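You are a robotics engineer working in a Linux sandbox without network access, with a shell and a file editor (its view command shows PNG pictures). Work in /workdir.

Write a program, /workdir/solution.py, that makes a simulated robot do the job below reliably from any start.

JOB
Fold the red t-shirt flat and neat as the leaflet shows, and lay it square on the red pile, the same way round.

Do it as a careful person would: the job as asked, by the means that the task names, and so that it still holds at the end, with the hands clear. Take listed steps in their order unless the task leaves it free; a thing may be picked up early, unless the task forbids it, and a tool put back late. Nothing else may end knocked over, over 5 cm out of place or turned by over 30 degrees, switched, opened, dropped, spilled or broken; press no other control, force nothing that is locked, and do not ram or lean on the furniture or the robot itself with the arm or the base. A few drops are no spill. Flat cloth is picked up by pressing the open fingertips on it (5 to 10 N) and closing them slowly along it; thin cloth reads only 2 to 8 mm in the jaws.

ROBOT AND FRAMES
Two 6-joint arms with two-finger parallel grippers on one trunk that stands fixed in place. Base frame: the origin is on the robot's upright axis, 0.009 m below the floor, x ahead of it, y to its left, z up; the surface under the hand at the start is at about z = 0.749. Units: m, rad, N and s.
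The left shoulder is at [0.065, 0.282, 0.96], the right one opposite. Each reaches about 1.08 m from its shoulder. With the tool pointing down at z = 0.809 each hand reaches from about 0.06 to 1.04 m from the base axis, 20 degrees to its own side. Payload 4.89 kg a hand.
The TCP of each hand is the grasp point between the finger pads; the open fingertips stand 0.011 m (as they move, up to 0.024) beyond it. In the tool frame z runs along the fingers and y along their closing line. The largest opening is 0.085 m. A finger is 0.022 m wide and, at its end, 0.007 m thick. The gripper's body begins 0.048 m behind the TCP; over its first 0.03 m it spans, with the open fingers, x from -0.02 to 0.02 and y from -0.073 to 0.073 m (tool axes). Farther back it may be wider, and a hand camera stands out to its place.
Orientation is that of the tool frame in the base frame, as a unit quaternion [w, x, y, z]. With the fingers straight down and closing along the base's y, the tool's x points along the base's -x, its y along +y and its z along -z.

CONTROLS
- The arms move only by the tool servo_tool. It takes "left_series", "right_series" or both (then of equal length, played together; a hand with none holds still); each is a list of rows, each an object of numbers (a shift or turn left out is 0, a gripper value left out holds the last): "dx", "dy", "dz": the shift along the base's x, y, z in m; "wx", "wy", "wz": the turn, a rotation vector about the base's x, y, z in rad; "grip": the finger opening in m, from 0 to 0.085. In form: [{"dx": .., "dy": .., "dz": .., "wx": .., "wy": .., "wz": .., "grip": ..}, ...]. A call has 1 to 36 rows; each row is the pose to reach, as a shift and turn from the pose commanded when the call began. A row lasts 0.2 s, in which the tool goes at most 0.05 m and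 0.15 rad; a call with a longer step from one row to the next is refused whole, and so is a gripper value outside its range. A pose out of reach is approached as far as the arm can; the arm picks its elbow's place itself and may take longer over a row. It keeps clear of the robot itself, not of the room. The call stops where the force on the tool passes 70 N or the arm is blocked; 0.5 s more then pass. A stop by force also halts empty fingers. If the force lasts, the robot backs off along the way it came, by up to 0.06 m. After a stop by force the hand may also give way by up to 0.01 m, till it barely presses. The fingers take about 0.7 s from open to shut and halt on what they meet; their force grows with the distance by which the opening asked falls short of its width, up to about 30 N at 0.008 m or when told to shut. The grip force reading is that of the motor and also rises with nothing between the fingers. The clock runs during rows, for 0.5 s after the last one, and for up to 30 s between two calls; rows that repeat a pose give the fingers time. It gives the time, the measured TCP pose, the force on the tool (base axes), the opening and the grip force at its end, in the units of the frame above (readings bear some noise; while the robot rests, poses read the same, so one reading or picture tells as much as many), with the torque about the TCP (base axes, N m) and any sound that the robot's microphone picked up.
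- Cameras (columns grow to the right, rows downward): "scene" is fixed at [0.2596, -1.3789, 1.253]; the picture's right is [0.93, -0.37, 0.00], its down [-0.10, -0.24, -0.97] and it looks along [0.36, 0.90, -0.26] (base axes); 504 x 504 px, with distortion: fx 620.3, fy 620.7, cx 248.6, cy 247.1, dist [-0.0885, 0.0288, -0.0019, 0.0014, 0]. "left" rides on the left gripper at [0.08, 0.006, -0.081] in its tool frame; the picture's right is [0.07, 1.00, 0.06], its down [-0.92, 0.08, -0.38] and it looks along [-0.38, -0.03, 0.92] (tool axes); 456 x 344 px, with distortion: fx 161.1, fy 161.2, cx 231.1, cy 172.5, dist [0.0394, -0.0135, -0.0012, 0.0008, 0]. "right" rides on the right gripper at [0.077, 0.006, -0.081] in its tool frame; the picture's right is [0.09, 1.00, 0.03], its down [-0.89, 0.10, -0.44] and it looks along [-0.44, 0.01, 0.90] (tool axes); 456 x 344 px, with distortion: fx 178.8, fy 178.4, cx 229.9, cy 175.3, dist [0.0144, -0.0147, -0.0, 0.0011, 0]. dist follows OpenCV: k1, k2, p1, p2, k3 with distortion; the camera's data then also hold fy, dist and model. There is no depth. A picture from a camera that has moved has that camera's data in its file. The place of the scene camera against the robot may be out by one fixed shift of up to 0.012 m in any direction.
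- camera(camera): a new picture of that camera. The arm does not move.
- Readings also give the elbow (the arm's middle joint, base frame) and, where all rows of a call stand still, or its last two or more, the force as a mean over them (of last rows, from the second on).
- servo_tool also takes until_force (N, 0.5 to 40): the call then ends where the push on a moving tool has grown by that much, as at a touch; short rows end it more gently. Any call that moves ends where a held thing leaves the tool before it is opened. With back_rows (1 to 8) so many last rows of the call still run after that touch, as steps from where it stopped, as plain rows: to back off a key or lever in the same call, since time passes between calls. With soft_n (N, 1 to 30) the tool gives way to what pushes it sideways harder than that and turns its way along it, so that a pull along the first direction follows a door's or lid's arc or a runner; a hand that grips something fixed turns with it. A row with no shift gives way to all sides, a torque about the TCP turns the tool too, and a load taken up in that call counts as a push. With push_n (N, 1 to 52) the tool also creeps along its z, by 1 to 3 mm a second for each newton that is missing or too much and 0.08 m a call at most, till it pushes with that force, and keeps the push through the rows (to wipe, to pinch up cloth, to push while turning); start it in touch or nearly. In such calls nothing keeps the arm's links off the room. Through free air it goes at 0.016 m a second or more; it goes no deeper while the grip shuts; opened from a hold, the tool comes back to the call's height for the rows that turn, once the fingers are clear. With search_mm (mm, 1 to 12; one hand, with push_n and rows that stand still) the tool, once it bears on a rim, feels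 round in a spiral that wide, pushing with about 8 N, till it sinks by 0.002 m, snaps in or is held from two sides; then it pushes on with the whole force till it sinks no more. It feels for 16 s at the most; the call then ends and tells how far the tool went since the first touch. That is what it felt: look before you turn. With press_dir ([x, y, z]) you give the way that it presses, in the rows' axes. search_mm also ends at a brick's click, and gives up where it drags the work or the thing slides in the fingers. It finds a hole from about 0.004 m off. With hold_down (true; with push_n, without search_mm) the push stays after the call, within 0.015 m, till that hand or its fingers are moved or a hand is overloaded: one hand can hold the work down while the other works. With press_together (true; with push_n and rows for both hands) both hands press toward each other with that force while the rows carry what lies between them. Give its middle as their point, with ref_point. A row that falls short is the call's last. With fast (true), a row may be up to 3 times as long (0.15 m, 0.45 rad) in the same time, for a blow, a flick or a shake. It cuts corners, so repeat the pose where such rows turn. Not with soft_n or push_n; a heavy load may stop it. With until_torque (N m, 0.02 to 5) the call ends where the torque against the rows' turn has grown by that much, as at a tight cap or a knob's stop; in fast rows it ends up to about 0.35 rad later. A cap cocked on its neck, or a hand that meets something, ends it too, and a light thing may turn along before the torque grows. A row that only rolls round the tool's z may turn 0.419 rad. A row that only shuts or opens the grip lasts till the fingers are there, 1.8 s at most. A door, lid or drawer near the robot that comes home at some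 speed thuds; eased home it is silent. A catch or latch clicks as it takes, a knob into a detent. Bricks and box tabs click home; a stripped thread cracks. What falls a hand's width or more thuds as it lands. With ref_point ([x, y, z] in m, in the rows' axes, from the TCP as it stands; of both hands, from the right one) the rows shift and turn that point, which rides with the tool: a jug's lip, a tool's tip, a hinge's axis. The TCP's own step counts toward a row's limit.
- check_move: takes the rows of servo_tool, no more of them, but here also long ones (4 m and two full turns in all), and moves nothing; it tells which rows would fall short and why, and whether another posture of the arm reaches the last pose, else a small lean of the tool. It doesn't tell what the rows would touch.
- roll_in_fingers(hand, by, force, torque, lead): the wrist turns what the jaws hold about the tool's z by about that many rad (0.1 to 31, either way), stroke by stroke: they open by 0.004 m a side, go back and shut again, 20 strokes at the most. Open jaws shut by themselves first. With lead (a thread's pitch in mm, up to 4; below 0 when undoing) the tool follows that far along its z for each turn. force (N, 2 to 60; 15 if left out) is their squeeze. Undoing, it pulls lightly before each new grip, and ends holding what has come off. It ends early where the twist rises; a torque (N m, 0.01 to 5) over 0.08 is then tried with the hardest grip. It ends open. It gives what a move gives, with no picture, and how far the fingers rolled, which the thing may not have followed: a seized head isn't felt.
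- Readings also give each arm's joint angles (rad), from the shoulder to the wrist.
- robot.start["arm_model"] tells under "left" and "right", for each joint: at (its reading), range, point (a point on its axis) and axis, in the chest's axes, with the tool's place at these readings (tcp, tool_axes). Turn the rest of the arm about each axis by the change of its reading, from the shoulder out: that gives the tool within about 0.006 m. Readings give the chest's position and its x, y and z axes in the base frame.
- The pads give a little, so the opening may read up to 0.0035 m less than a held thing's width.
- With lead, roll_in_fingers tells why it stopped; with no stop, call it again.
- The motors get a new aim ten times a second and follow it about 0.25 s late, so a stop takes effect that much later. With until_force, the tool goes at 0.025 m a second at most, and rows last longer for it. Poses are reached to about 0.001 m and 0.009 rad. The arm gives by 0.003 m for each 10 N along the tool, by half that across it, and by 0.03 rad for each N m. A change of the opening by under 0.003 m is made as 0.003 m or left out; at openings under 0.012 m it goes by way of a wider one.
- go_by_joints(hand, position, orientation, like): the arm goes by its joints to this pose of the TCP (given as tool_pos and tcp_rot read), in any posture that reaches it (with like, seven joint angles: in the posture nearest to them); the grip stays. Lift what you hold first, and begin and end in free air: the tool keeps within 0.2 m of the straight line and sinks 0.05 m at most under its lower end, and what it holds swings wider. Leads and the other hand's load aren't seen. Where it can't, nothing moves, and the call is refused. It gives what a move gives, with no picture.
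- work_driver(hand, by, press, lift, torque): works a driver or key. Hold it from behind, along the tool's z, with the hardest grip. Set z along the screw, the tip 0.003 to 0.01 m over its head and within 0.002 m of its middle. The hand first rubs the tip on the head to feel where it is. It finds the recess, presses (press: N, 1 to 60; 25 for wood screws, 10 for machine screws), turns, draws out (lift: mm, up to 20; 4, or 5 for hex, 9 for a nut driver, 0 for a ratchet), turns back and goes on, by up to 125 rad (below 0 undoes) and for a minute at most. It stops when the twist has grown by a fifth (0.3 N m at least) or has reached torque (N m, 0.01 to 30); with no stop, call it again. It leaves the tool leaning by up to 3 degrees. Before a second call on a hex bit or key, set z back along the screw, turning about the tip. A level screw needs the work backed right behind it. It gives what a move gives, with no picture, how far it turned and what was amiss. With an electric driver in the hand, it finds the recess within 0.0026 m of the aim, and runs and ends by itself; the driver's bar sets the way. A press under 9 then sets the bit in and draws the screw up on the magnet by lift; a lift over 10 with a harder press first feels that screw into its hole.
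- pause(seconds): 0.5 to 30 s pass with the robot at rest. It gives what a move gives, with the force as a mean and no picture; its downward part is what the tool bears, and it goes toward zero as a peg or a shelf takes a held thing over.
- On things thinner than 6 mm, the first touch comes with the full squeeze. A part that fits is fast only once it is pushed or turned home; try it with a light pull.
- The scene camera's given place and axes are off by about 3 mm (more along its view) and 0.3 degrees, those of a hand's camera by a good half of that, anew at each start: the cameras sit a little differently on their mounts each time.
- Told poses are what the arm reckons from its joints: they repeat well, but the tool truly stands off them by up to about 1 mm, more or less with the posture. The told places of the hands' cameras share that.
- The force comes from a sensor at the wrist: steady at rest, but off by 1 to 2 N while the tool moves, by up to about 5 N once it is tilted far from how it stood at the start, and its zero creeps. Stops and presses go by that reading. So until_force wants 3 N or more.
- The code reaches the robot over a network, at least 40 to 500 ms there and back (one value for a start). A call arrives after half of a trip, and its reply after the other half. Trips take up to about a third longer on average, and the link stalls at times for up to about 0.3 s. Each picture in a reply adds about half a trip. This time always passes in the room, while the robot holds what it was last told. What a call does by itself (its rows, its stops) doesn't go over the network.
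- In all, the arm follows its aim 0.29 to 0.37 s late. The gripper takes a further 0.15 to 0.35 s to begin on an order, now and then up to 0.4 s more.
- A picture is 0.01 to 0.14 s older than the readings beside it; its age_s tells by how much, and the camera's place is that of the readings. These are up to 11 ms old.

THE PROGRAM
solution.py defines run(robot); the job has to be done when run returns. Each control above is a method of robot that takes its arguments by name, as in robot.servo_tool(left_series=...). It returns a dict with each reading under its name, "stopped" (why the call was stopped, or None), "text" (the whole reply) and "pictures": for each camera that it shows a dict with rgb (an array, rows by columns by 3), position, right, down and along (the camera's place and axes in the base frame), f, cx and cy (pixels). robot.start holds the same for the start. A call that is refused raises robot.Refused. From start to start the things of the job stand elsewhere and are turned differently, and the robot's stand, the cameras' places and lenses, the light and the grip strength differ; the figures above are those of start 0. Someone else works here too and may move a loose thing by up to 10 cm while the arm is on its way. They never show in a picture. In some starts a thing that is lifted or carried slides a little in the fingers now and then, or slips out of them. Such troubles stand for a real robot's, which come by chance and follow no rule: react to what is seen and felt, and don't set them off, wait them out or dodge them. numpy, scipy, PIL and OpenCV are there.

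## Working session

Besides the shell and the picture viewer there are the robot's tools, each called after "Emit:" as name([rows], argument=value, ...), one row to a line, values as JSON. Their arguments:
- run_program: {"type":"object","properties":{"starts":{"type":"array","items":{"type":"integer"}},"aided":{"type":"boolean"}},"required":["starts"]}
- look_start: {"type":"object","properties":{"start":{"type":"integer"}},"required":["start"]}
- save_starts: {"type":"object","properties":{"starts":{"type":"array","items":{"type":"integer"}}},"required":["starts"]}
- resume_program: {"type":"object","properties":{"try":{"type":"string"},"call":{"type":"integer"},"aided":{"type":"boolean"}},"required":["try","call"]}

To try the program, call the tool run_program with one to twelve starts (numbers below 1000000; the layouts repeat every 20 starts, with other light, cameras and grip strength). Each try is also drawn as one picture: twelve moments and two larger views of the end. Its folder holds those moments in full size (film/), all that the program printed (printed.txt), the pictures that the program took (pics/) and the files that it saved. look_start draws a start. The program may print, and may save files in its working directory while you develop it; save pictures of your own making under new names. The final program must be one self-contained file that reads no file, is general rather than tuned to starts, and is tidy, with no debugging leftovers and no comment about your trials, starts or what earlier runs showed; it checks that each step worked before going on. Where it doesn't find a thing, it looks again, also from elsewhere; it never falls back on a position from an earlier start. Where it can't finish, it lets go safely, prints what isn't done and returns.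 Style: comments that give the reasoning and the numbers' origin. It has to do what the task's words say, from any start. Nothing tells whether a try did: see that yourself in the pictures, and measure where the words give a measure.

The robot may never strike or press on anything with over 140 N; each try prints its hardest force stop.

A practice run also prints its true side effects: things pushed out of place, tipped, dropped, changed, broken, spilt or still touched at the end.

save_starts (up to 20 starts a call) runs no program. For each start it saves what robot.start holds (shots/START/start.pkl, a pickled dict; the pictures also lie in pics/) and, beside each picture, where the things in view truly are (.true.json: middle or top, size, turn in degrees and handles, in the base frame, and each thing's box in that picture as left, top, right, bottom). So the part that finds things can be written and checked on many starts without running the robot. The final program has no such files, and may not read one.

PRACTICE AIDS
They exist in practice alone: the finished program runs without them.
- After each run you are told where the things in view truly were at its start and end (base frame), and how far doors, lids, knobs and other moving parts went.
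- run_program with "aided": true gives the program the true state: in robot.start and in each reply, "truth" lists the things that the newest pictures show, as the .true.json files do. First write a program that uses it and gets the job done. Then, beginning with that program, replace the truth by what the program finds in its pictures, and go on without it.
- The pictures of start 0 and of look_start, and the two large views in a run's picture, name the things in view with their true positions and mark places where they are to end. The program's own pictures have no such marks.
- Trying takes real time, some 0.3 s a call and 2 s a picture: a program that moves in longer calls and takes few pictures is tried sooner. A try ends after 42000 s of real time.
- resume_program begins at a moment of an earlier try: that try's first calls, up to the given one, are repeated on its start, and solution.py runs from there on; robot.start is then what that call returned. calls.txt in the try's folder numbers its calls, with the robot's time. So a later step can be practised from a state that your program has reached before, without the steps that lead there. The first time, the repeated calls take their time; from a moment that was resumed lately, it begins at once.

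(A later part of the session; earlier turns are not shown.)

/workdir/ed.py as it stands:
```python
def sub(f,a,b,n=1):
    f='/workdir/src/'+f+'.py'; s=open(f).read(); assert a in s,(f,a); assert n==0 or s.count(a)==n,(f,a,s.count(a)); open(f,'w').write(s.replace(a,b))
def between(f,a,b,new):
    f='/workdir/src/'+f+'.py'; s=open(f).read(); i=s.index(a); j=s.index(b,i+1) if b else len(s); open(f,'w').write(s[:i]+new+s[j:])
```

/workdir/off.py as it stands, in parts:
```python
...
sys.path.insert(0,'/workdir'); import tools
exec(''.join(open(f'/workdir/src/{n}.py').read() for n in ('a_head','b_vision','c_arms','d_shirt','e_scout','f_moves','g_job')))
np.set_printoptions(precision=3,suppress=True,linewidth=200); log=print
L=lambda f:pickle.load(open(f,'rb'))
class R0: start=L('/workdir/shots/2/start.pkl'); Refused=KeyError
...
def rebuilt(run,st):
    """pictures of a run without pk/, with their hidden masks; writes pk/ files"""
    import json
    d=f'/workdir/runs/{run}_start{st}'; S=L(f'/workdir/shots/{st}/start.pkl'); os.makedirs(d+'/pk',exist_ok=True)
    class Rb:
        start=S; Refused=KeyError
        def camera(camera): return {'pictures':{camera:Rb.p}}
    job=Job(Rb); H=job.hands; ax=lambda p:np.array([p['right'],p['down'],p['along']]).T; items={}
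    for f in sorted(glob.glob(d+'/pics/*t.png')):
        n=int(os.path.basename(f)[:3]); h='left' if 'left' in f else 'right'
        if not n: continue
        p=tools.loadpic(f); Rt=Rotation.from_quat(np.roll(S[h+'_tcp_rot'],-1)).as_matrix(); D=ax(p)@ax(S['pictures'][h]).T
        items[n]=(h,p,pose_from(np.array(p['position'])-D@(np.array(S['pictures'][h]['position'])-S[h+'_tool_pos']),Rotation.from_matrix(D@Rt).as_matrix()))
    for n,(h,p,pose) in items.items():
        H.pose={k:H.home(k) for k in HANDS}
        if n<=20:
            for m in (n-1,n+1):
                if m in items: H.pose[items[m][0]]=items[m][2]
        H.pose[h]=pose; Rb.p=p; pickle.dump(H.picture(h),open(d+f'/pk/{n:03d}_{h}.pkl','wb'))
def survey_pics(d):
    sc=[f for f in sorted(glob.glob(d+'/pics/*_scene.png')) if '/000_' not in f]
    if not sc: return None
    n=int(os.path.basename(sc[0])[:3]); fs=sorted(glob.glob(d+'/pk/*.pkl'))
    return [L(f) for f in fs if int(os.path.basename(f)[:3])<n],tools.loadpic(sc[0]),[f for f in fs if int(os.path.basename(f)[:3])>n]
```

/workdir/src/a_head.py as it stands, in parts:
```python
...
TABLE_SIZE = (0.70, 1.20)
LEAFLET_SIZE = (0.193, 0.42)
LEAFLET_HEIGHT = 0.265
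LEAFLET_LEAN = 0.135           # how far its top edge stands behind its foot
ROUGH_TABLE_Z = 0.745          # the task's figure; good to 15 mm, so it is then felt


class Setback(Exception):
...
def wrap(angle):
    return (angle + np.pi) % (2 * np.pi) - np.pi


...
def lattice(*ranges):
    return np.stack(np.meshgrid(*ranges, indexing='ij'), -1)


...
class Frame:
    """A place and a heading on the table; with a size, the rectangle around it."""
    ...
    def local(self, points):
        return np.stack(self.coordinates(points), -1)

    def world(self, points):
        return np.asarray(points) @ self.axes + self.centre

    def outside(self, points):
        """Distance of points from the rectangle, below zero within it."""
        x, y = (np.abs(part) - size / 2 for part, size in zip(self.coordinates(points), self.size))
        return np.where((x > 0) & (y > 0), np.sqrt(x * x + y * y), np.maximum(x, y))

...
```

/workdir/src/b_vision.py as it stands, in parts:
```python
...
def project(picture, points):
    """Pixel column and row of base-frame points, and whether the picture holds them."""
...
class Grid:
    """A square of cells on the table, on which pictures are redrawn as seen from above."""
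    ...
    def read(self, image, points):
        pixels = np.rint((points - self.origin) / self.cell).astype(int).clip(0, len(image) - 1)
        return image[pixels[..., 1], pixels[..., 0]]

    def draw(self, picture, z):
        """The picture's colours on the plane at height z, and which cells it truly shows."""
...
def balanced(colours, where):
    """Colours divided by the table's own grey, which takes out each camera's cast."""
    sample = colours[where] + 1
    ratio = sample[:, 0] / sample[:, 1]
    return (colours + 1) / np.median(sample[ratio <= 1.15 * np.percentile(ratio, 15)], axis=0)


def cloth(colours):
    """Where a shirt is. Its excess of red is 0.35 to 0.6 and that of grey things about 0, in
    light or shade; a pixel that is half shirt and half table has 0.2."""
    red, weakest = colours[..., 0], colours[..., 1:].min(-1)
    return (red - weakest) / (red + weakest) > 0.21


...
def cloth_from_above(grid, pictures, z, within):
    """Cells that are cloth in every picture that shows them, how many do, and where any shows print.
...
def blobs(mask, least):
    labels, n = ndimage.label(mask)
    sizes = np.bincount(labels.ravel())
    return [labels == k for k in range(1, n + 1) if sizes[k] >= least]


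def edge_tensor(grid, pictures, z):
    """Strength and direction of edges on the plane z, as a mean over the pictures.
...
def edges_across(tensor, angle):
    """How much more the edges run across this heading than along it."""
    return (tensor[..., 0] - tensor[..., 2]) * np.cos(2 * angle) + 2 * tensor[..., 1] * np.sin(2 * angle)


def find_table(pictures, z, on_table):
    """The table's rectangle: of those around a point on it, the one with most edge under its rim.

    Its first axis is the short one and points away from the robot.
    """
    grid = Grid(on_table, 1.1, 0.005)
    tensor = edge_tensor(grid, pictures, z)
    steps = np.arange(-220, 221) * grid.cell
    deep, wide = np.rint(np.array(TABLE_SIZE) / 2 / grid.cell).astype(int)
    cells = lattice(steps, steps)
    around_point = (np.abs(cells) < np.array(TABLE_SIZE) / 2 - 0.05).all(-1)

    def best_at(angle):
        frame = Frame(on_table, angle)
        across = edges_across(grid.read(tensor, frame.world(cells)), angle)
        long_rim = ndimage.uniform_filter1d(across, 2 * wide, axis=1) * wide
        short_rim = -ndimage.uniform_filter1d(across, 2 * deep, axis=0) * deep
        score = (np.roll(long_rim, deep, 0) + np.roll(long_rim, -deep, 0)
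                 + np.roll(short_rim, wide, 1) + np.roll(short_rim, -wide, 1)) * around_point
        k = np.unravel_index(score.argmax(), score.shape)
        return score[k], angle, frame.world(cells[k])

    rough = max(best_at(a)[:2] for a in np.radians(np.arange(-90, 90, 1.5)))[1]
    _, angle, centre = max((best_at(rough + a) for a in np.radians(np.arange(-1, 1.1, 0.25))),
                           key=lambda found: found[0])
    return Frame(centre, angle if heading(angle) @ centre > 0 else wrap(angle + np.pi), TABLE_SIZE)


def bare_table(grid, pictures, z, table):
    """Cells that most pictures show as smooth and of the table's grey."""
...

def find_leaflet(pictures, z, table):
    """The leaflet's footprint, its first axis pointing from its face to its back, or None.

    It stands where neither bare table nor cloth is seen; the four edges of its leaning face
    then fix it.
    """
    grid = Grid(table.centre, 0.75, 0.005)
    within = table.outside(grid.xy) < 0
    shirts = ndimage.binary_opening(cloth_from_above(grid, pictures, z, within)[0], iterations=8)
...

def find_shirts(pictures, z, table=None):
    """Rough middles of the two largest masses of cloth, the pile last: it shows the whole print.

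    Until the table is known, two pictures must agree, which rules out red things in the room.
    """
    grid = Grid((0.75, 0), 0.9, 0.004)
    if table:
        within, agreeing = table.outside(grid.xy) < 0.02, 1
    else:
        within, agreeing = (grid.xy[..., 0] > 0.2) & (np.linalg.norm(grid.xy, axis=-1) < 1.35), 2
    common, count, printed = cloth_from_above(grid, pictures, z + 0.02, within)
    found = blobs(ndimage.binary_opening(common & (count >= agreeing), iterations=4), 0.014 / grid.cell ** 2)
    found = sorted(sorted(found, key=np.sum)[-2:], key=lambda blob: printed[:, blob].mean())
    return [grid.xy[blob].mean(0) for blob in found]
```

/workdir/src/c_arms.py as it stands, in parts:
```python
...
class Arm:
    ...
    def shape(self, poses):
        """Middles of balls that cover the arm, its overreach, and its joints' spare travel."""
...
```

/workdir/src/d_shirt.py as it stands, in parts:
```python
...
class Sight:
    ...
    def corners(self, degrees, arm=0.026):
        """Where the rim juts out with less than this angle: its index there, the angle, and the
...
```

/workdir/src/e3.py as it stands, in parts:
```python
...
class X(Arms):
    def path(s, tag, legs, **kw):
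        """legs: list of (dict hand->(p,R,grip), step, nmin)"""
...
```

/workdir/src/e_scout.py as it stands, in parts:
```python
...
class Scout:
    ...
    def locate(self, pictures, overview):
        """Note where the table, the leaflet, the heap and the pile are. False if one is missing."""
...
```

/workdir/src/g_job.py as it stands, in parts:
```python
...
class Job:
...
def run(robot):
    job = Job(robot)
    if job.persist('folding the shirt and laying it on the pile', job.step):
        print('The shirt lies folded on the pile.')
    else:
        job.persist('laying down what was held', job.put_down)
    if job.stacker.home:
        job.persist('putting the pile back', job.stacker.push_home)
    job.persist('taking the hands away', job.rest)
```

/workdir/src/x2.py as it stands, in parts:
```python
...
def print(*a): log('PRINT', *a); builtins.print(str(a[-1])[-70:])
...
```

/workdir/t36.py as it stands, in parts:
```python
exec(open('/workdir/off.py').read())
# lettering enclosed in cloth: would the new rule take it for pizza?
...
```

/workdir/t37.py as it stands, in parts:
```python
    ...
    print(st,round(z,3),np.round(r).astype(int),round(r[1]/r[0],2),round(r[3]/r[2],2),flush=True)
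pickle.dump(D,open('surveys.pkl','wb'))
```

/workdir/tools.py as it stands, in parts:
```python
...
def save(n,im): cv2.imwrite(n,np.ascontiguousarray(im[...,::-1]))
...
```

```bash
cd /workdir && cat > t39.py <<'E'
exec(open('/workdir/off.py').read())
D=L('surveys.pkl'); part=int(sys.argv[1]); out={}
for d,(z,c,a,heap) in list(D.items())[part::2]:
    P,ov,_=survey_pics(d); P=[*P,ov]; res=[]
    for zz in (z,ROUGH_TABLE_Z):
        grid=Grid(heap,1.1,.005); tensor=edge_tensor(grid,P,zz); steps=np.arange(-220,221)*grid.cell; cells=lattice(steps,steps); F=Frame(heap,a); W=F.world(cells)
        near=np.linalg.norm(grid.xy-heap,axis=-1)<.3; tot=0; cnt=0; lk=0
        for p in P:
            col,sh=grid.draw(p,zz)
            if (sh&near).sum()<500: continue
            level=np.log(cv2.GaussianBlur(balanced(col,sh&near),(0,0),1.)); like=np.exp(-(np.ptp(level,axis=-1)/.1)**2-(level.mean(-1)/.5)**2)
            sh=ndimage.binary_erosion(sh,iterations=7); g=np.dstack(np.gradient(cv2.GaussianBlur(like,(0,0),2.5))[::-1])*2.5*2.5
            tot=tot+g*sh[...,None]; cnt=cnt+sh; lk=lk+like*sh
        g=grid.read(tot/np.maximum(cnt,2)[...,None],W)@F.axes.T
        res.append((edges_across(grid.read(tensor,W),a).astype('f2'),g.astype('f2'),grid.read(lk/np.maximum(cnt,1),W).astype('f2')))
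    out[d]=(res,F.local(c))
pickle.dump(out,open(f'tb{part}.pkl','wb'))
E
cat > t40.py <<'E'
exec(open('/workdir/off.py').read())
T={**L('tb0.pkl'),**L('tb1.pkl')}; steps=np.arange(-220,221)*.005; cells=lattice(steps,steps); deep,wide=70,120
ok=(np.abs(cells)<np.array(TABLE_SIZE)/2-.05).all(-1)
def sides(e,g,we,wg):
    e=e.astype('f4'); g=g.astype('f4'); out=[]
    for s in (1,-1):
        out.append(np.roll(ndimage.uniform_filter1d(we*e+s*wg*g[...,0],2*wide,axis=1),s*deep,0)); out.append(np.roll(ndimage.uniform_filter1d(-we*e+s*wg*g[...,1],2*deep,axis=0),s*wide,1))
    return np.array(out)
V={'old':lambda e,g:np.tensordot([120,70,120,70],sides(e,g,1,0),1),'col':lambda e,g:np.tensordot([120,70,120,70],sides(e,g,0,1),1),'1+1':lambda e,g:np.tensordot([120,70,120,70],sides(e,g,1,1),1),'1+2':lambda e,g:np.tensordot([120,70,120,70],sides(e,g,1,2),1),'1+3':lambda e,g:np.tensordot([120,70,120,70],sides(e,g,1,3),1)}
ims=[]
for n,f in V.items():
  for k in (0,1):
    R=[]
    for d,(res,c) in T.items():
        sc=f(*res[k][:2])*ok; near=np.linalg.norm(cells-c,axis=-1)<.035; R.append((round(float(sc[~near].max()/sc[near].max()),2),d,cells[~near][sc[~near].argmax()]))
    R.sort(key=lambda r:-r[0]); print(n,k,[(r[0],r[1].split('start')[-1]) for r in R[:6]],R[44][0])
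    if n in('old','1+2') and k==0:
        for r,d,c2 in R[:3]:
            res,c=T[d]; im=np.dstack([np.clip(res[0][2].astype('f4')*255,0,255)]*3).astype('u1'); im[np.abs(res[0][0])>.4]=(0,120,255)
            for cc,col in ((c,(0,255,0)),(c2,(255,0,0))): cv2.polylines(im,[np.int32((Frame(cc,0,TABLE_SIZE).corners()[:,::-1]+1.1)/.005)],True,col)
            cv2.putText(im,n+d[-9:],(3,14),0,.5,(255,255,0),1); ims.append(im)
tools.save('v/a.png',tools.grid(ims,3))
E
export OMP_NUM_THREADS=1 OPENBLAS_NUM_THREADS=1; (timeout 450 python3 t39.py 0 & timeout 450 python3 t39.py 1; wait); python3 t40.py
```

```text
old 0 [(0.96, '38'), (0.94, '628'), (0.91, '632'), (0.9, '307'), (0.87, '603'), (0.86, '620')] 0.73
old 1 [(1.08, '628'), (1.07, '614'), (1.0, '618'), (0.98, '619'), (0.97, '413'), (0.96, '655')] 0.78
col 0 [(0.87, '632'), (0.85, '623'), (0.84, '642'), (0.84, '606'), (0.83, '620'), (0.83, '603')] 0.72
col 1 [(0.91, '601'), (0.91, '619'), (0.9, '7'), (0.87, '612'), (0.84, '647'), (0.84, '307')] 0.72
1+1 0 [(0.89, '632'), (0.87, '307'), (0.85, '623'), (0.84, '620'), (0.83, '603'), (0.83, '203')] 0.71
1+1 1 [(0.95, '619'), (0.92, '7'), (0.89, '612'), (0.87, '647'), (0.87, '307'), (0.85, '601')] 0.73
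1+2 0 [(0.89, '632'), (0.85, '307'), (0.85, '623'), (0.84, '620'), (0.83, '603'), (0.83, '203')] 0.71
1+2 1 [(0.94, '619'), (0.92, '7'), (0.89, '612'), (0.87, '601'), (0.86, '647'), (0.86, '307')] 0.72
1+3 0 [(0.88, '632'), (0.85, '307'), (0.85, '623'), (0.84, '620'), (0.83, '603'), (0.83, '203')] 0.71
1+3 1 [(0.93, '619'), (0.91, '7'), (0.88, '601'), (0.88, '612'), (0.86, '307'), (0.85, '647')] 0.72
```

View /workdir/v/a.png

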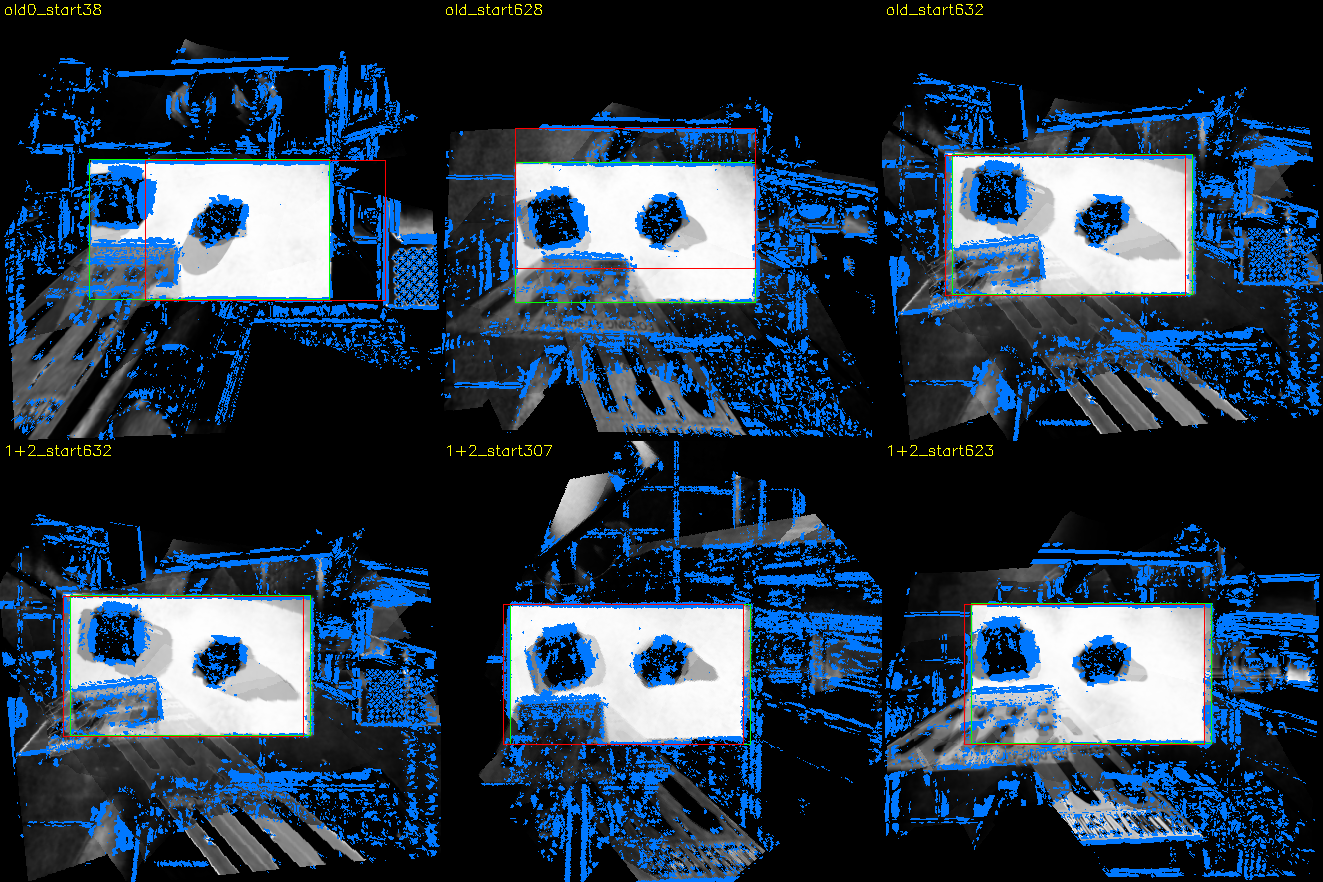

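```bash
cd /workdir && python3 - <<'E'
from ed import *
sub('a_head',"ROUGH_TABLE_Z = 0.745          # the task's figure; good to 15 mm, so it is then felt","ROUGH_TABLE_Z = 0.74           # the task's height over the floor; the robot's stand varies, so it is then felt")
sub('b_vision','''def find_table(pictures, z, on_table):
    """The table's rectangle: of those around a point on it, the one with most edge under its rim.

    Its first axis is the short one and points away from the robot.
    """
    grid = Grid(on_table, 1.1, 0.005)
    tensor = edge_tensor(grid, pictures, z)
''','''def grey_slopes(grid, pictures, z, on_table):
    """Which way the colour turns into the grey around a point on the table, as a mean over the
    pictures. A full step counts twice as much as an edge, since few other things have that grey."""
    near = np.linalg.norm(grid.xy - on_table, axis=-1) < 0.3
    total, count = np.zeros(grid.xy.shape, np.float32), np.zeros(near.shape)
    for picture in pictures:
        colours, shown = grid.draw(picture, z)
        if (shown & near).sum() > 500:
            level = np.log(cv2.GaussianBlur(balanced(colours, shown & near), (0, 0), 1.0))
            # Shadows change the brightness far more than the tint.
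            grey = np.exp(-(np.ptp(level, axis=-1) / 0.1) ** 2 - (level.mean(-1) / 0.5) ** 2)
            shown = ndimage.binary_erosion(shown, iterations=7)
            total += 12.5 * np.dstack(np.gradient(cv2.GaussianBlur(grey, (0, 0), 2.5))[::-1]) * shown[..., None]
            count += shown
    return total / np.maximum(count, 2)[..., None]


def find_table(pictures, z, on_table):
    """The table's rectangle: of those around a point on it, the one whose rim best follows the
    edges and the end of its grey.

    Its first axis is the short one and points away from the robot.
    """
    grid = Grid(on_table, 1.1, 0.005)
    clues = np.dstack([edge_tensor(grid, pictures, z), grey_slopes(grid, pictures, z, on_table)]).astype(np.float32)
''')
between('b_vision',"        across = edges_across(grid.read(tensor, frame.world(cells)), angle)","        k = np.unravel_index(score.argmax()",'''        turned_clues = grid.read(clues, frame.world(cells))
        across, slopes = edges_across(turned_clues, angle), turned_clues[..., 3:] @ frame.axes.T
        score = 0
        for side in (1, -1):
            long_rim = ndimage.uniform_filter1d(side * slopes[..., 0] + across, 2 * wide, axis=1) * wide
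            short_rim = ndimage.uniform_filter1d(side * slopes[..., 1] - across, 2 * deep, axis=0) * deep
            score += (np.roll(long_rim, side * deep, 0) + np.roll(short_rim, side * wide, 1)) * around_point
''')
E
cat > t41.py <<'E'
exec(open('/workdir/off.py').read())
import json,time
D=L('surveys.pkl'); part=int(sys.argv[1])
for d,(z,c,a,heap) in list(D.items())[part::2]:
    P,ov,_=survey_pics(d); st=d.split('start')[-1]; o=[]; t0=time.time()
    T=[t for f in glob.glob(f'shots/{st}/pics/*.true.json') for t in json.load(open(f))['things'] if 'leaflet' in t['name']]
    lf=(T[0]['centre'][:2],np.radians(T[0]['yaw']+90)) if T else L(d+'/room.pkl')['leaflet'] if os.path.exists(d+'/room.pkl') else ((0,0),0)
    for zz in (ROUGH_TABLE_Z,z):
        job=Job(R0); r=job.room; r.z=zz
        if not job.scout.locate(P,ov): o+=[999]*5; continue
        o+=[1000*np.linalg.norm(r.table.centre-c),abs(np.degrees(wrap(r.table.angle-a))),1000*np.linalg.norm(r.leaflet.centre-lf[0]),abs(np.degrees(wrap(r.leaflet.angle-lf[1]))),1000*np.linalg.norm(job.scout.shirt_at-heap)]
    print(st,int(bool(T)),*np.round(o,1),round(time.time()-t0),flush=True)
E
export OMP_NUM_THREADS=1 OPENBLAS_NUM_THREADS=1; (timeout 560 python3 t41.py 0 > o41a.txt 2>&1 & timeout 560 python3 t41.py 1 > o41b.txt 2>&1; wait); tail -2 o41a.txt; python3 - <<'E'
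import numpy as np
np.set_printoptions(suppress=True,linewidth=200,precision=1)
A=np.vstack([np.loadtxt(f) for f in('/workdir/o41a.txt','/workdir/o41b.txt')]); print(len(A)); print(np.percentile(A,[50,90,100],axis=0)); print(A[(A[:,2:12]>[25,1.5,35,6,20,15,1,30,6,20]).any(1)])
E
```

```text
208 0 0.3 0.3 74.9 0.0 1.1 1.5 0.0 1.5 0.0 0.6 6
203 0 0.7 0.0 5.7 2.5 2.1 0.7 0.0 0.7 0.0 2.0 6
88
[[ 604.5    0.     3.3    0.    11.4    0.     1.2    0.8    0.     0.6    0.     0.     6. ]
 [ 648.3    1.     7.4    0.3   55.6    5.     4.2    5.     0.3   29.8    2.6    3.     7. ]
 [ 657.     1.    16.1    0.8 1154.6  180.     7.9    7.1    1.  1152.3   10.5    7.8    7. ]]
[[ 657.     0.     2.2    0.3  986.1    0.     6.5    4.7    0.   949.     2.5    6.9    6. ]
 [ 653.     1.     5.     0.3   24.3    7.     4.     3.5    0.3   29.4    0.5    2.7    6. ]
 [ 651.     0.     4.     0.3  977.     0.     2.6    2.     0.   971.     2.5    1.9    6. ]
 [ 645.     0.     1.1    0.    11.6   10.     1.6    0.     0.     0.     0.     0.     6. ]
 [ 219.     0.     4.9    0.3   61.4  180.     5.1    5.     0.     0.5    0.     0.     6. ]
 [ 609.     0.     0.1    0.    41.2    2.5    0.1    5.     0.     0.5    0.     0.     6. ]
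 [ 605.     0.     3.9    0.    15.2   10.     0.8    0.     0.     0.     0.     0.     6. ]
 [ 603.     0.     4.3    0.     5.3    0.     0.6    5.     0.     7.     7.5    0.     6. ]
 [ 306.     1.     1.     0.    50.6  180.     0.5    1.5    0.     3.3    0.     0.     7. ]
 [ 208.     0.     0.3    0.3   74.9    0.     1.1    1.5    0.     1.5    0.     0.6    6. ]
 [ 656.     0.     5.9    0.   969.7   10.     4.3    1.2    0.   976.1   10.     4.8    6. ]
 [ 654.     1.     1.8    0.    94.2    2.     6.     1.9    0.    94.3   10.5    6.3    6. ]
 [ 652.     0.     1.8    0.   978.     0.     5.6    2.7    0.  1003.2    0.     6.4    6. ]
 [ 650.     1.     1.1    0.    37.6    0.5    3.6    1.2    0.    25.8    0.5    3.6    7. ]
 [ 648.     0.     6.7    0.  1154.6    0.     7.9    0.7    0.3 1152.3    0.     7.8    7. ]
 [ 646.     0.     2.9    0.3 1050.     0.     4.2    2.9    0.3 1050.     0.     4.2    6. ]
 [ 207.     0.     7.5    0.    53.1    2.5    3.3    5.3    0.2   42.2    0.     0.     7. ]
 [ 628.     0.     0.4    0.    44.8  180.     0.     0.     0.     0.     0.     0.     6. ]
 [ 309.     1.     3.4    0.    25.5    3.5    0.2    4.3    0.    30.7    3.5    0.     6. ]]
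```

```bash
cd /workdir && cat > t42.py <<'E'
exec(open('/workdir/off.py').read())
import json
D=L('surveys.pkl'); ims=[]
for st in sys.argv[1:]:
    d=[k for k in D if k.endswith('start'+st)][0]; z=D[d][0]; P,ov,_=survey_pics(d); job=Job(R0); r=job.room; r.z=z; job.scout.locate(P,ov); lf=r.leaflet
    T=[t for f in glob.glob(f'shots/{st}/pics/*.true.json') for t in json.load(open(f))['things'] if 'leaflet' in t['name']]
    if T: print(st,Frame(T[0]['centre'][:2],np.radians(T[0]['yaw']+90)).local(lf.centre),T[0].get('size'))
    f=np.c_[lf.world([[-.0965,-.21],[-.0965,.21],[LEAFLET_LEAN-.0965,.21],[LEAFLET_LEAN-.0965,-.21]]),[z,z,z+.265,z+.265]]
    for p in (ov,P[0],P[1],P[5]):
        o=p['rgb'].copy(); u,v,_=project(p,f); cv2.polylines(o,[np.int32(np.c_[u,v].clip(-2000,2000))],True,(0,255,255)); ims.append(cv2.resize(o,(258,258)) if len(o)>400 else cv2.resize(o[::-1,::-1],(342,258)))
tools.save('v/a.png',tools.grid(ims,4))
E
python3 t42.py 654 653 207 309 603
```

```text
654 [ 0.077 -0.054] [0.42, 0.193, 0.265]
653 [-0.014 -0.026] [0.42, 0.193, 0.265]
309 [ 0.01  -0.029] [0.42, 0.193, 0.265]
```

View /workdir/v/a.png

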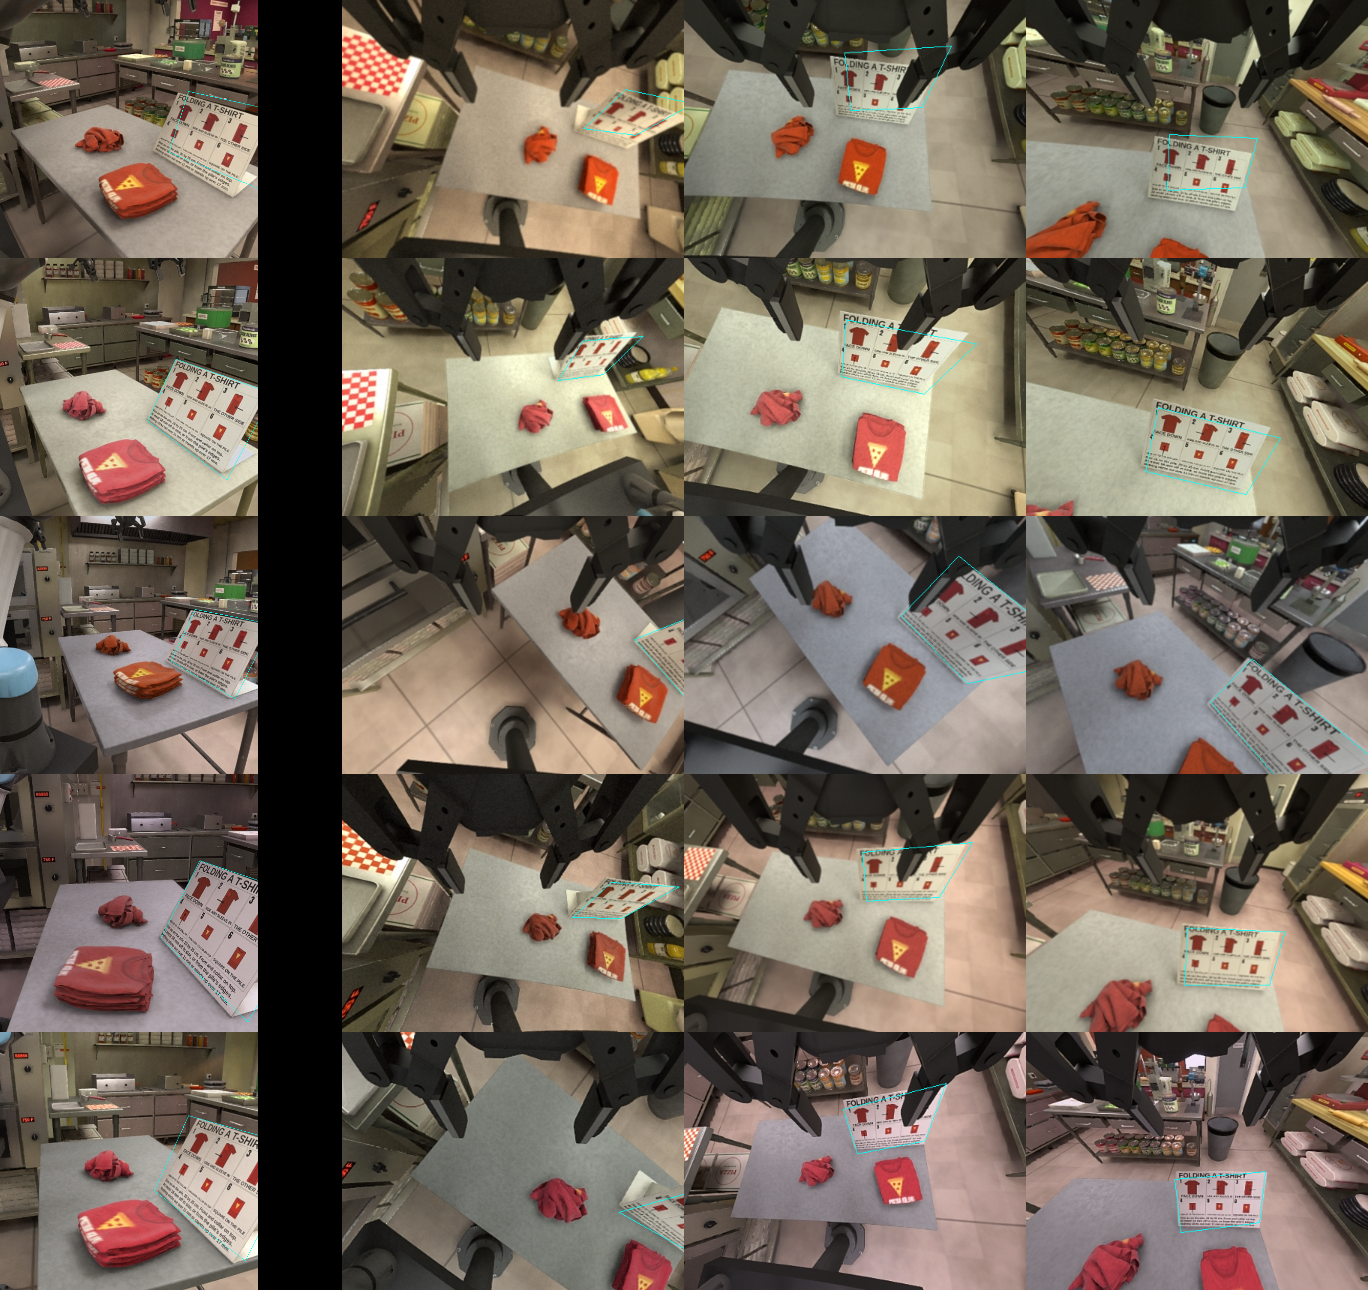

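```bash
cd /workdir && cat > t43.py <<'E'
exec(open('/workdir/off.py').read())
import json
D=L('surveys.pkl'); ims=[]; acc=0; n=0; miss=[]
for d,(z,c,a,heap) in D.items():
    st=d.split('start')[-1]; T=[t for f in glob.glob(f'shots/{st}/pics/*.true.json') for t in json.load(open(f))['things'] if 'leaflet' in t['name']]
    if not os.path.exists(f'shots/{st}'): miss.append(int(st))
    if not T: continue
    P,ov,_=survey_pics(d); lf=Frame(T[0]['centre'][:2],np.radians(T[0]['yaw']+90)); g=lattice(np.arange(1.1,-.1,-.005),np.arange(.25,-.25,-.00125))
    X=np.dstack([lf.world(np.dstack([g[...,0]*LEAFLET_LEAN-.0965,g[...,1]])),z+g[...,0]*.265])
    for p in (ov,P[5]):
        u,v,ok=project(p,X)
        if ok.mean()<.97: continue
        im=cv2.remap(p['rgb'],u.astype('f4'),v.astype('f4'),1); ims.append(im); acc=acc+cloth(balanced(im.astype('f4'),np.abs(g-(.5,0)).max(-1)<.2))*1.; n+=1
acc/=n; print(n,miss)
for b in blobs(acc>.4,30): print(g[b].mean(0),np.ptp(g[b],axis=0))
tools.save('v/a.png',tools.grid([np.mean(ims,0).astype('u1'),np.dstack([acc*255]*3).astype('u1'),*ims[:7]],3))
E
python3 t43.py
```

```text
20 [645, 644, 643, 638, 627, 615, 415, 642, 640, 632, 629, 628, 626, 625, 624, 623, 622, 621, 620, 619, 618, 617, 616, 614, 613, 612, 611, 610, 609, 608, 607, 606, 605, 604, 603, 602, 601, 600, 419, 28, 417, 416, 413, 412, 411, 410, 406, 402, 401, 400]
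[0.775 0.132] [0.245 0.063]
[ 0.772 -0.004] [0.245 0.046]
[ 0.767 -0.131] [0.235 0.03 ]
[0.412 0.133] [0.13 0.03]
[ 0.411 -0.   ] [0.13  0.029]
[ 0.391 -0.133] [0.165 0.03 ]
```

View /workdir/v/a.png

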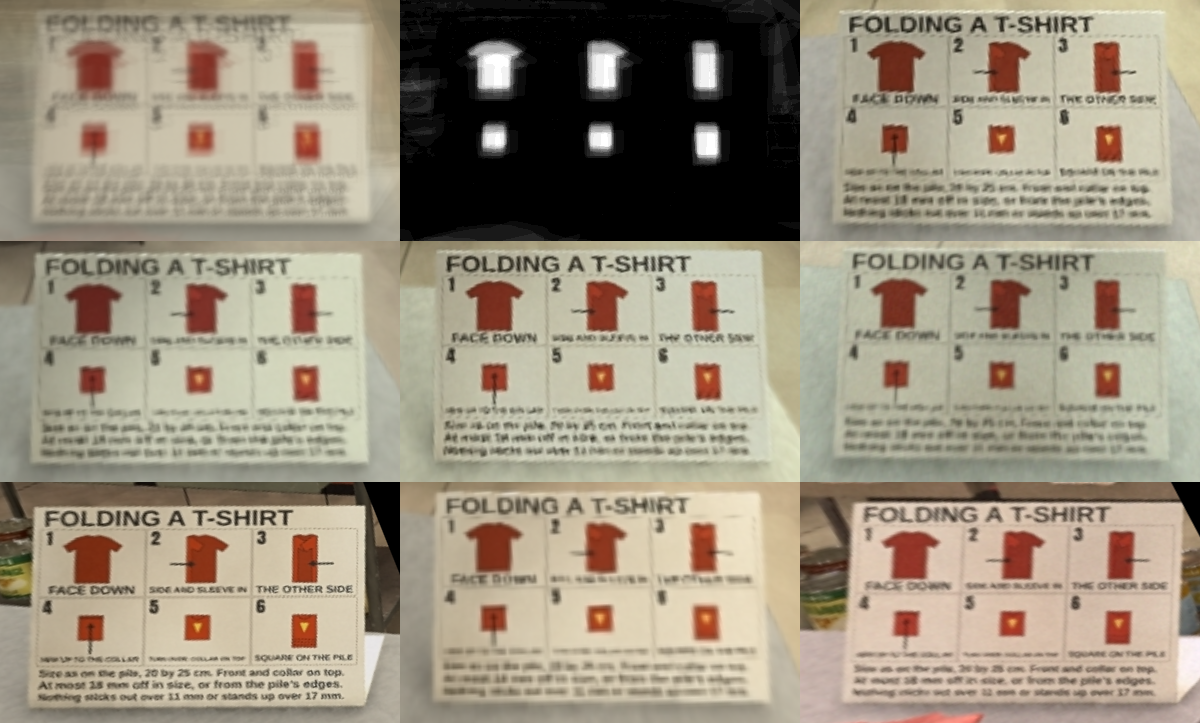

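```bash
cd /workdir && python3 - <<'E'
from ed import *
sub('a_head',"""LEAFLET_LEAN = 0.135           # how far its top edge stands behind its foot
""","""LEAFLET_LEAN = 0.135           # how far its top edge stands behind its foot
DRAWING_ROWS = (0.41, 0.77)    # its six red drawings: shares of its height, and places across
DRAWING_COLUMNS = (-0.133, 0, 0.133)
""")
between('b_vision','def find_leaflet(','def find_shirts(','''def red_dots(grid, pictures, z, within):
    """Where the pictures agree on a red patch some 3 cm wide at height z; wide ones count nothing."""
    total, count = np.zeros((2, *within.shape))
    for picture in pictures:
        colours, shown = grid.draw(picture, z)
        if (shown & within).sum() > 500:
            total += cloth(balanced(colours, shown & within)) & shown
            count += shown
    red = total / np.maximum(count, 2)
    return cv2.GaussianBlur(red, (0, 0), 0.01 / grid.cell) - cv2.GaussianBlur(red, (0, 0), 0.03 / grid.cell)


def find_leaflet(pictures, z, table):
    """The leaflet's footprint, its first axis pointing from its face to its back, or None.

    It stands where neither bare table nor cloth is seen; the four edges of its leaning face
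    and the drawings on that then fix it.
    """
    grid = Grid(table.centre, 0.75, 0.005)
    within = table.outside(grid.xy) < 0
    shirts = ndimage.binary_opening(cloth_from_above(grid, pictures, z, within)[0], iterations=8)
    covered = within & ~bare_table(grid, pictures, z, table) & ~ndimage.binary_dilation(shirts, iterations=5)
    tensors = {f: edge_tensor(grid, pictures, z + f * LEAFLET_HEIGHT) for f in np.linspace(0, 1, 7)}
    dots = {f: red_dots(grid, pictures, z + f * LEAFLET_HEIGHT, within) for f in DRAWING_ROWS}
    depth, width = LEAFLET_SIZE
    along = np.linspace(-0.48, 0.48, 15) * width
    area = lattice(np.linspace(-0.45, 0.3, 5) * depth, along[::2]).reshape(-1, 2)
    centres = grid.xy[ndimage.uniform_filter(covered.astype(float), 25) > 0.5]
    # Each clue is a share of the height, places across the face, and how strongly it shows in each cell.
    clues = [(f, DRAWING_COLUMNS, 15 * red) for f, red in dots.items()]
    clues += [(f, (-width / 2, width / 2), tensor[..., 0] + tensor[..., 2]) for f, tensor in tensors.items() if 0 < f < 1]
    best = (0, None)
    for angle in np.radians(np.arange(0, 360, 2)):
        turn = Frame((0, 0), angle)
        cover = grid.read(covered, centres[:, None] + turn.world(area)).mean(1)
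        likely, score = centres[cover > 0.55], 30 * cover[cover > 0.55]
        if not len(likely):
            continue
        for f, places, strength in clues + [(f, along, edges_across(tensors[f], angle)) for f in (0, 1)]:
            offsets = [(f * LEAFLET_LEAN - depth / 2, across) for across in places]
            score += grid.read(strength, likely[:, None] + turn.world(offsets)).sum(1)
        if score.max() > best[0]:
            best = (score.max(), Frame(likely[score.argmax()], angle, LEAFLET_SIZE))
    return best[1]


''')
sub('b_vision',"""    clues += [(f, (-width / 2, width / 2), tensor[..., 0] + tensor[..., 2]) for f, tensor in tensors.items() if 0 < f < 1]
""","""    clues += [(f, (-width / 2, width / 2), edges[..., 0] + edges[..., 2]) for f, edges in tensors.items() if 0 < f < 1]
""")
s=open('src/g_job.py').read().replace('DRAWING','PILE_SLIDE'); open('src/g_job.py','w').write(s)
E
export OMP_NUM_THREADS=1 OPENBLAS_NUM_THREADS=1; time python3 t42.py 654 653 207 309 201
```

```text
654 [0.009 0.002] [0.42, 0.193, 0.265]
653 [ 0.006 -0.   ] [0.42, 0.193, 0.265]
309 [ 0.012 -0.004] [0.42, 0.193, 0.265]
201 [ 0.003 -0.006] [0.42, 0.193, 0.265]
real	0m18.975s
user	0m17.621s
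sys	0m1.393s
```

Emit:
save_starts(starts=[645,644,643,638,627,615,415,642,640,632,629,628,626,625,624,623,622,621,620,619])

```text
shots/645: start.pkl, pics/000_scene.true.json, pics/000_right.true.json, pics/000_left.true.json
shots/644: start.pkl, pics/000_scene.true.json, pics/000_right.true.json, pics/000_left.true.json
shots/643: start.pkl, pics/000_scene.true.json, pics/000_right.true.json, pics/000_left.true.json
shots/638: start.pkl, pics/000_scene.true.json, pics/000_right.true.json, pics/000_left.true.json
shots/627: start.pkl, pics/000_scene.true.json, pics/000_right.true.json, pics/000_left.true.json
shots/615: start.pkl, pics/000_scene.true.json, pics/000_right.true.json, pics/000_left.true.json
shots/415: start.pkl, pics/000_scene.true.json, pics/000_right.true.json, pics/000_left.true.json
shots/642: start.pkl, pics/000_scene.true.json, pics/000_right.true.json, pics/000_left.true.json
shots/640: start.pkl, pics/000_scene.true.json, pics/000_right.true.json, pics/000_left.true.json
shots/632: start.pkl, pics/000_scene.true.json, pics/000_right.true.json, pics/000_left.true.json
shots/629: start.pkl, pics/000_scene.true.json, pics/000_right.true.json, pics/000_left.true.json
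shots/628: start.pkl, pics/000_scene.true.json, pics/000_right.true.json, pics/000_left.true.json
shots/626: start.pkl, pics/000_scene.true.json, pics/000_right.true.json, pics/000_left.true.json
shots/625: start.pkl, pics/000_scene.true.json, pics/000_right.true.json, pics/000_left.true.json
shots/624: start.pkl, pics/000_scene.true.json, pics/000_right.true.json, pics/000_left.true.json
shots/623: start.pkl, pics/000_scene.true.json, pics/000_right.true.json, pics/000_left.true.json
shots/622: start.pkl, pics/000_scene.true.json, pics/000_right.true.json, pics/000_left.true.json
shots/621: start.pkl, pics/000_scene.true.json, pics/000_right.true.json, pics/000_left.true.json
shots/620: start.pkl, pics/000_scene.true.json, pics/000_right.true.json, pics/000_left.true.json
shots/619: start.pkl, pics/000_scene.true.json, pics/000_right.true.json, pics/000_left.true.json
```

Emit:
save_starts(starts=[618,617,616,614,613,612,611,610,609,608,607,606,605,604,603,602,601,600,419,401])

```text
shots/618: start.pkl, pics/000_scene.true.json, pics/000_right.true.json, pics/000_left.true.json
shots/617: start.pkl, pics/000_scene.true.json, pics/000_right.true.json, pics/000_left.true.json
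shots/616: start.pkl, pics/000_scene.true.json, pics/000_right.true.json, pics/000_left.true.json
shots/614: start.pkl, pics/000_scene.true.json, pics/000_right.true.json, pics/000_left.true.json
shots/613: start.pkl, pics/000_scene.true.json, pics/000_right.true.json, pics/000_left.true.json
shots/612: start.pkl, pics/000_scene.true.json, pics/000_right.true.json, pics/000_left.true.json
shots/611: start.pkl, pics/000_scene.true.json, pics/000_right.true.json, pics/000_left.true.json
shots/610: start.pkl, pics/000_scene.true.json, pics/000_right.true.json, pics/000_left.true.json
shots/609: start.pkl, pics/000_scene.true.json, pics/000_right.true.json, pics/000_left.true.json
shots/608: start.pkl, pics/000_scene.true.json, pics/000_right.true.json, pics/000_left.true.json
shots/607: start.pkl, pics/000_scene.true.json, pics/000_right.true.json, pics/000_left.true.json
shots/606: start.pkl, pics/000_scene.true.json, pics/000_right.true.json, pics/000_left.true.json
shots/605: start.pkl, pics/000_scene.true.json, pics/000_right.true.json, pics/000_left.true.json
shots/604: start.pkl, pics/000_scene.true.json, pics/000_right.true.json, pics/000_left.true.json
shots/603: start.pkl, pics/000_scene.true.json, pics/000_right.true.json, pics/000_left.true.json
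shots/602: start.pkl, pics/000_scene.true.json, pics/000_right.true.json, pics/000_left.true.json
shots/601: start.pkl, pics/000_scene.true.json, pics/000_right.true.json, pics/000_left.true.json
shots/600: start.pkl, pics/000_scene.true.json, pics/000_right.true.json, pics/000_left.true.json
shots/419: start.pkl, pics/000_scene.true.json, pics/000_right.true.json, pics/000_left.true.json
shots/401: start.pkl, pics/000_scene.true.json, pics/000_right.true.json, pics/000_left.true.json
```

View /workdir/v/a.png

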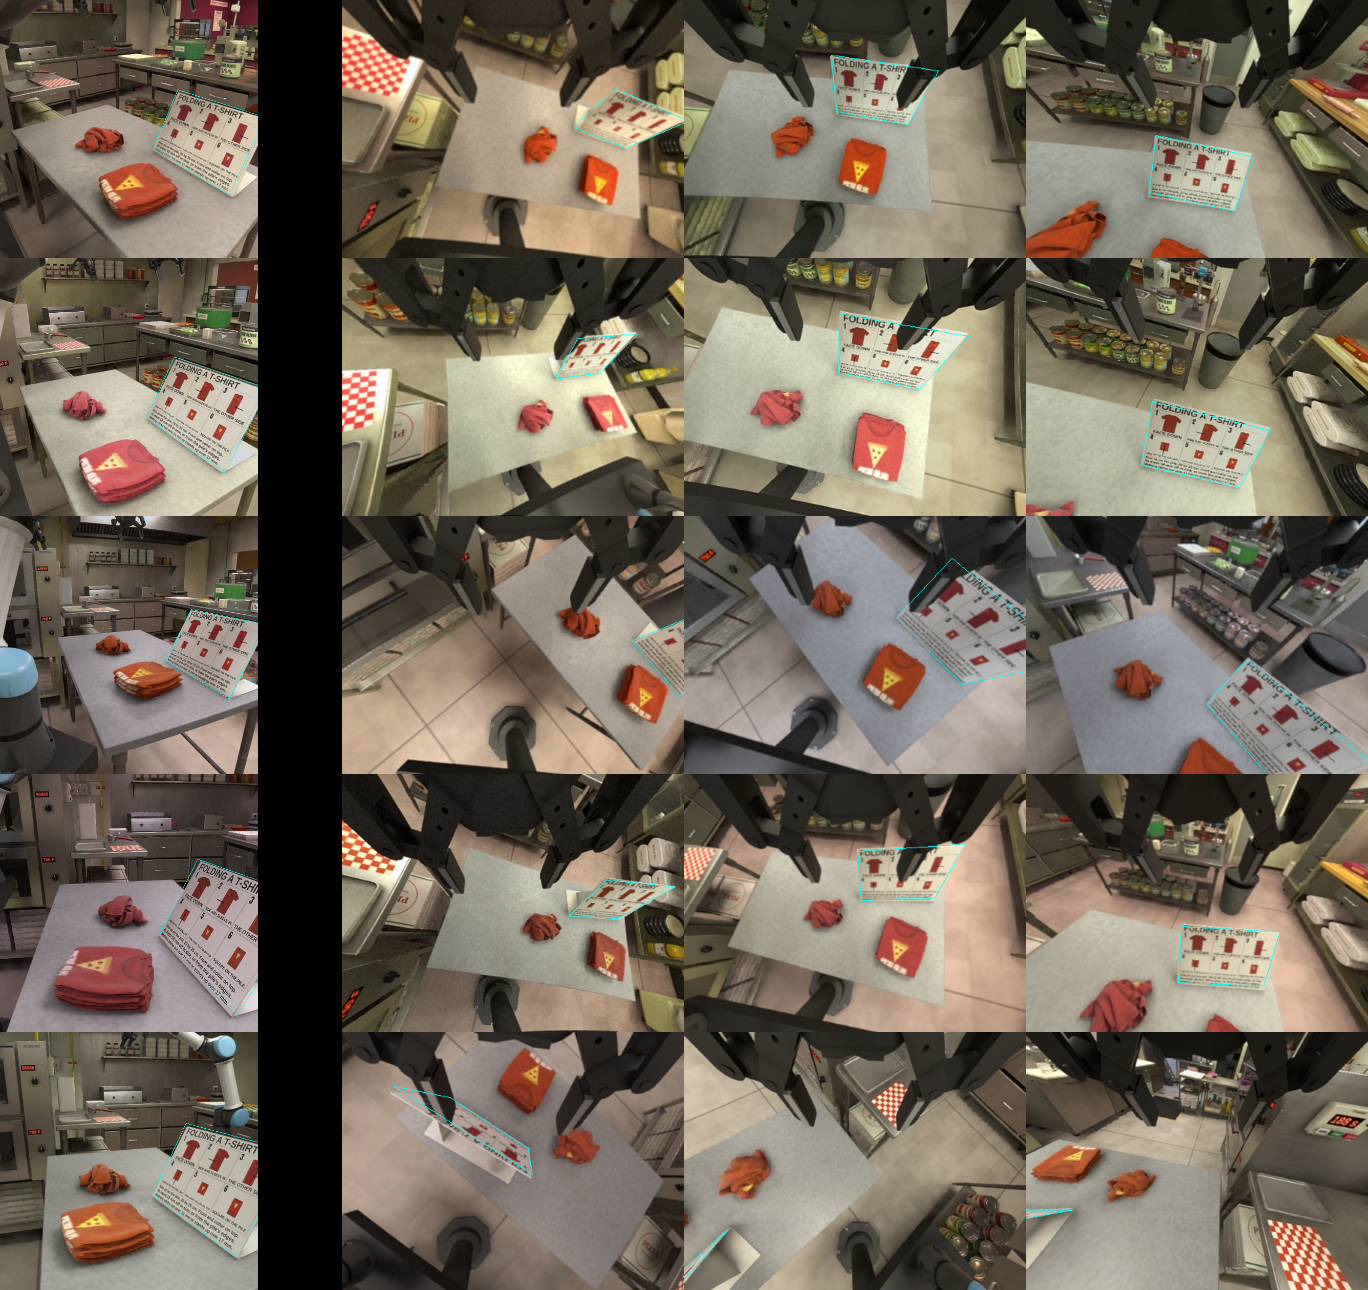

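```bash
cd /workdir && export OMP_NUM_THREADS=1 OPENBLAS_NUM_THREADS=1; (timeout 560 python3 t41.py 0 > o41a.txt 2>&1 & timeout 560 python3 t41.py 1 > o41b.txt 2>&1; wait); python3 - <<'E'
import numpy as np
np.set_printoptions(suppress=True,linewidth=200,precision=1)
A=np.vstack([np.loadtxt(f) for f in('/workdir/o41a.txt','/workdir/o41b.txt')]); print(len(A),A[:,1].sum()); print(np.percentile(A[A[:,1]>0],[50,90,100],axis=0)); print(A[(A[:,2:12]>[25,1.5,35,6,20,15,1,25,6,20]).any(1)&(A[:,4]<900)|(A[:,2]>900)|(A[:,7]>900)])
E
cat > ends3.py <<'E'
import sys,glob
from tools import *
ims=[]
for d in sorted(glob.glob(f'runs/{sys.argv[1]}_*')):
    if 'lies folded' not in open(d+'/printed.txt').read(): continue
    f=sorted(glob.glob(d+'/film/*.png')); f=[x for x in f if cv2.imread(x).shape[0]>400] or f
    a=cv2.imread(f[-1])[...,::-1]; a=cv2.resize(a[a.shape[0]*3//10:],(420,294))
    fs=sorted(glob.glob(d+'/pics/*t.png'),key=lambda f:int(f.split('/')[-1].split('_')[0])); b=cv2.imread(fs[-1])[::-1,::-1,::-1][140:,110:346]; b=cv2.resize(b,(340,294),interpolation=cv2.INTER_CUBIC)
    im=np.ascontiguousarray(np.hstack([a,b])); cv2.putText(im,d.split('start')[-1],(3,18),0,.7,(255,255,0),2); ims.append(im)
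save('v/a.png',grid(ims,2))
E
ls runs/051_start646/film; python3 ends3.py 051
```

```text
88 43.0
[[611.    1.    2.3   0.    4.4   1.    1.1   0.8   0.    5.1   1.    0.    8. ]
 [648.6   1.    6.6   0.3   9.4   2.    3.9   5.    0.3   8.5   1.    2.7   9. ]
 [655.    1.   12.4   0.5 131.6   3.    6.    5.3   0.5  12.8   3.    6.3  10. ]]
[[645.    0.    1.1   0.   24.2  11.    1.6   0.    0.   26.9  11.    0.    7. ]
 [607.    0.    4.1   0.3  27.8   0.    1.3   7.1   0.   28.6   0.    0.1   7. ]
 [406.    0.    4.4   0.   33.3   5.    1.6   0.    0.   35.4   5.    0.    7. ]
 [207.    0.    7.5   0.   32.2   0.    3.3   5.3   0.2  29.1   0.    0.    7. ]
 [628.    1.    0.4   0.  131.6   1.    0.    0.    0.    5.1   1.    0.    7. ]
 [ 39.    0.    0.8   0.3  56.3   7.5   0.8   3.2   0.8  54.1   7.5   0.    6. ]
 [ 19.    0.   11.5   0.3  29.6   0.    3.2   5.    0.   30.4   0.    0.1   7. ]]
00_0s.png
01_19s.png
02_32s.png
03_52s.png
04_84s.png
05_138s.png
06_154s.png
07_187s.png
08_219s.png
09_286s.png
10_322s.png
11_384s.png
```

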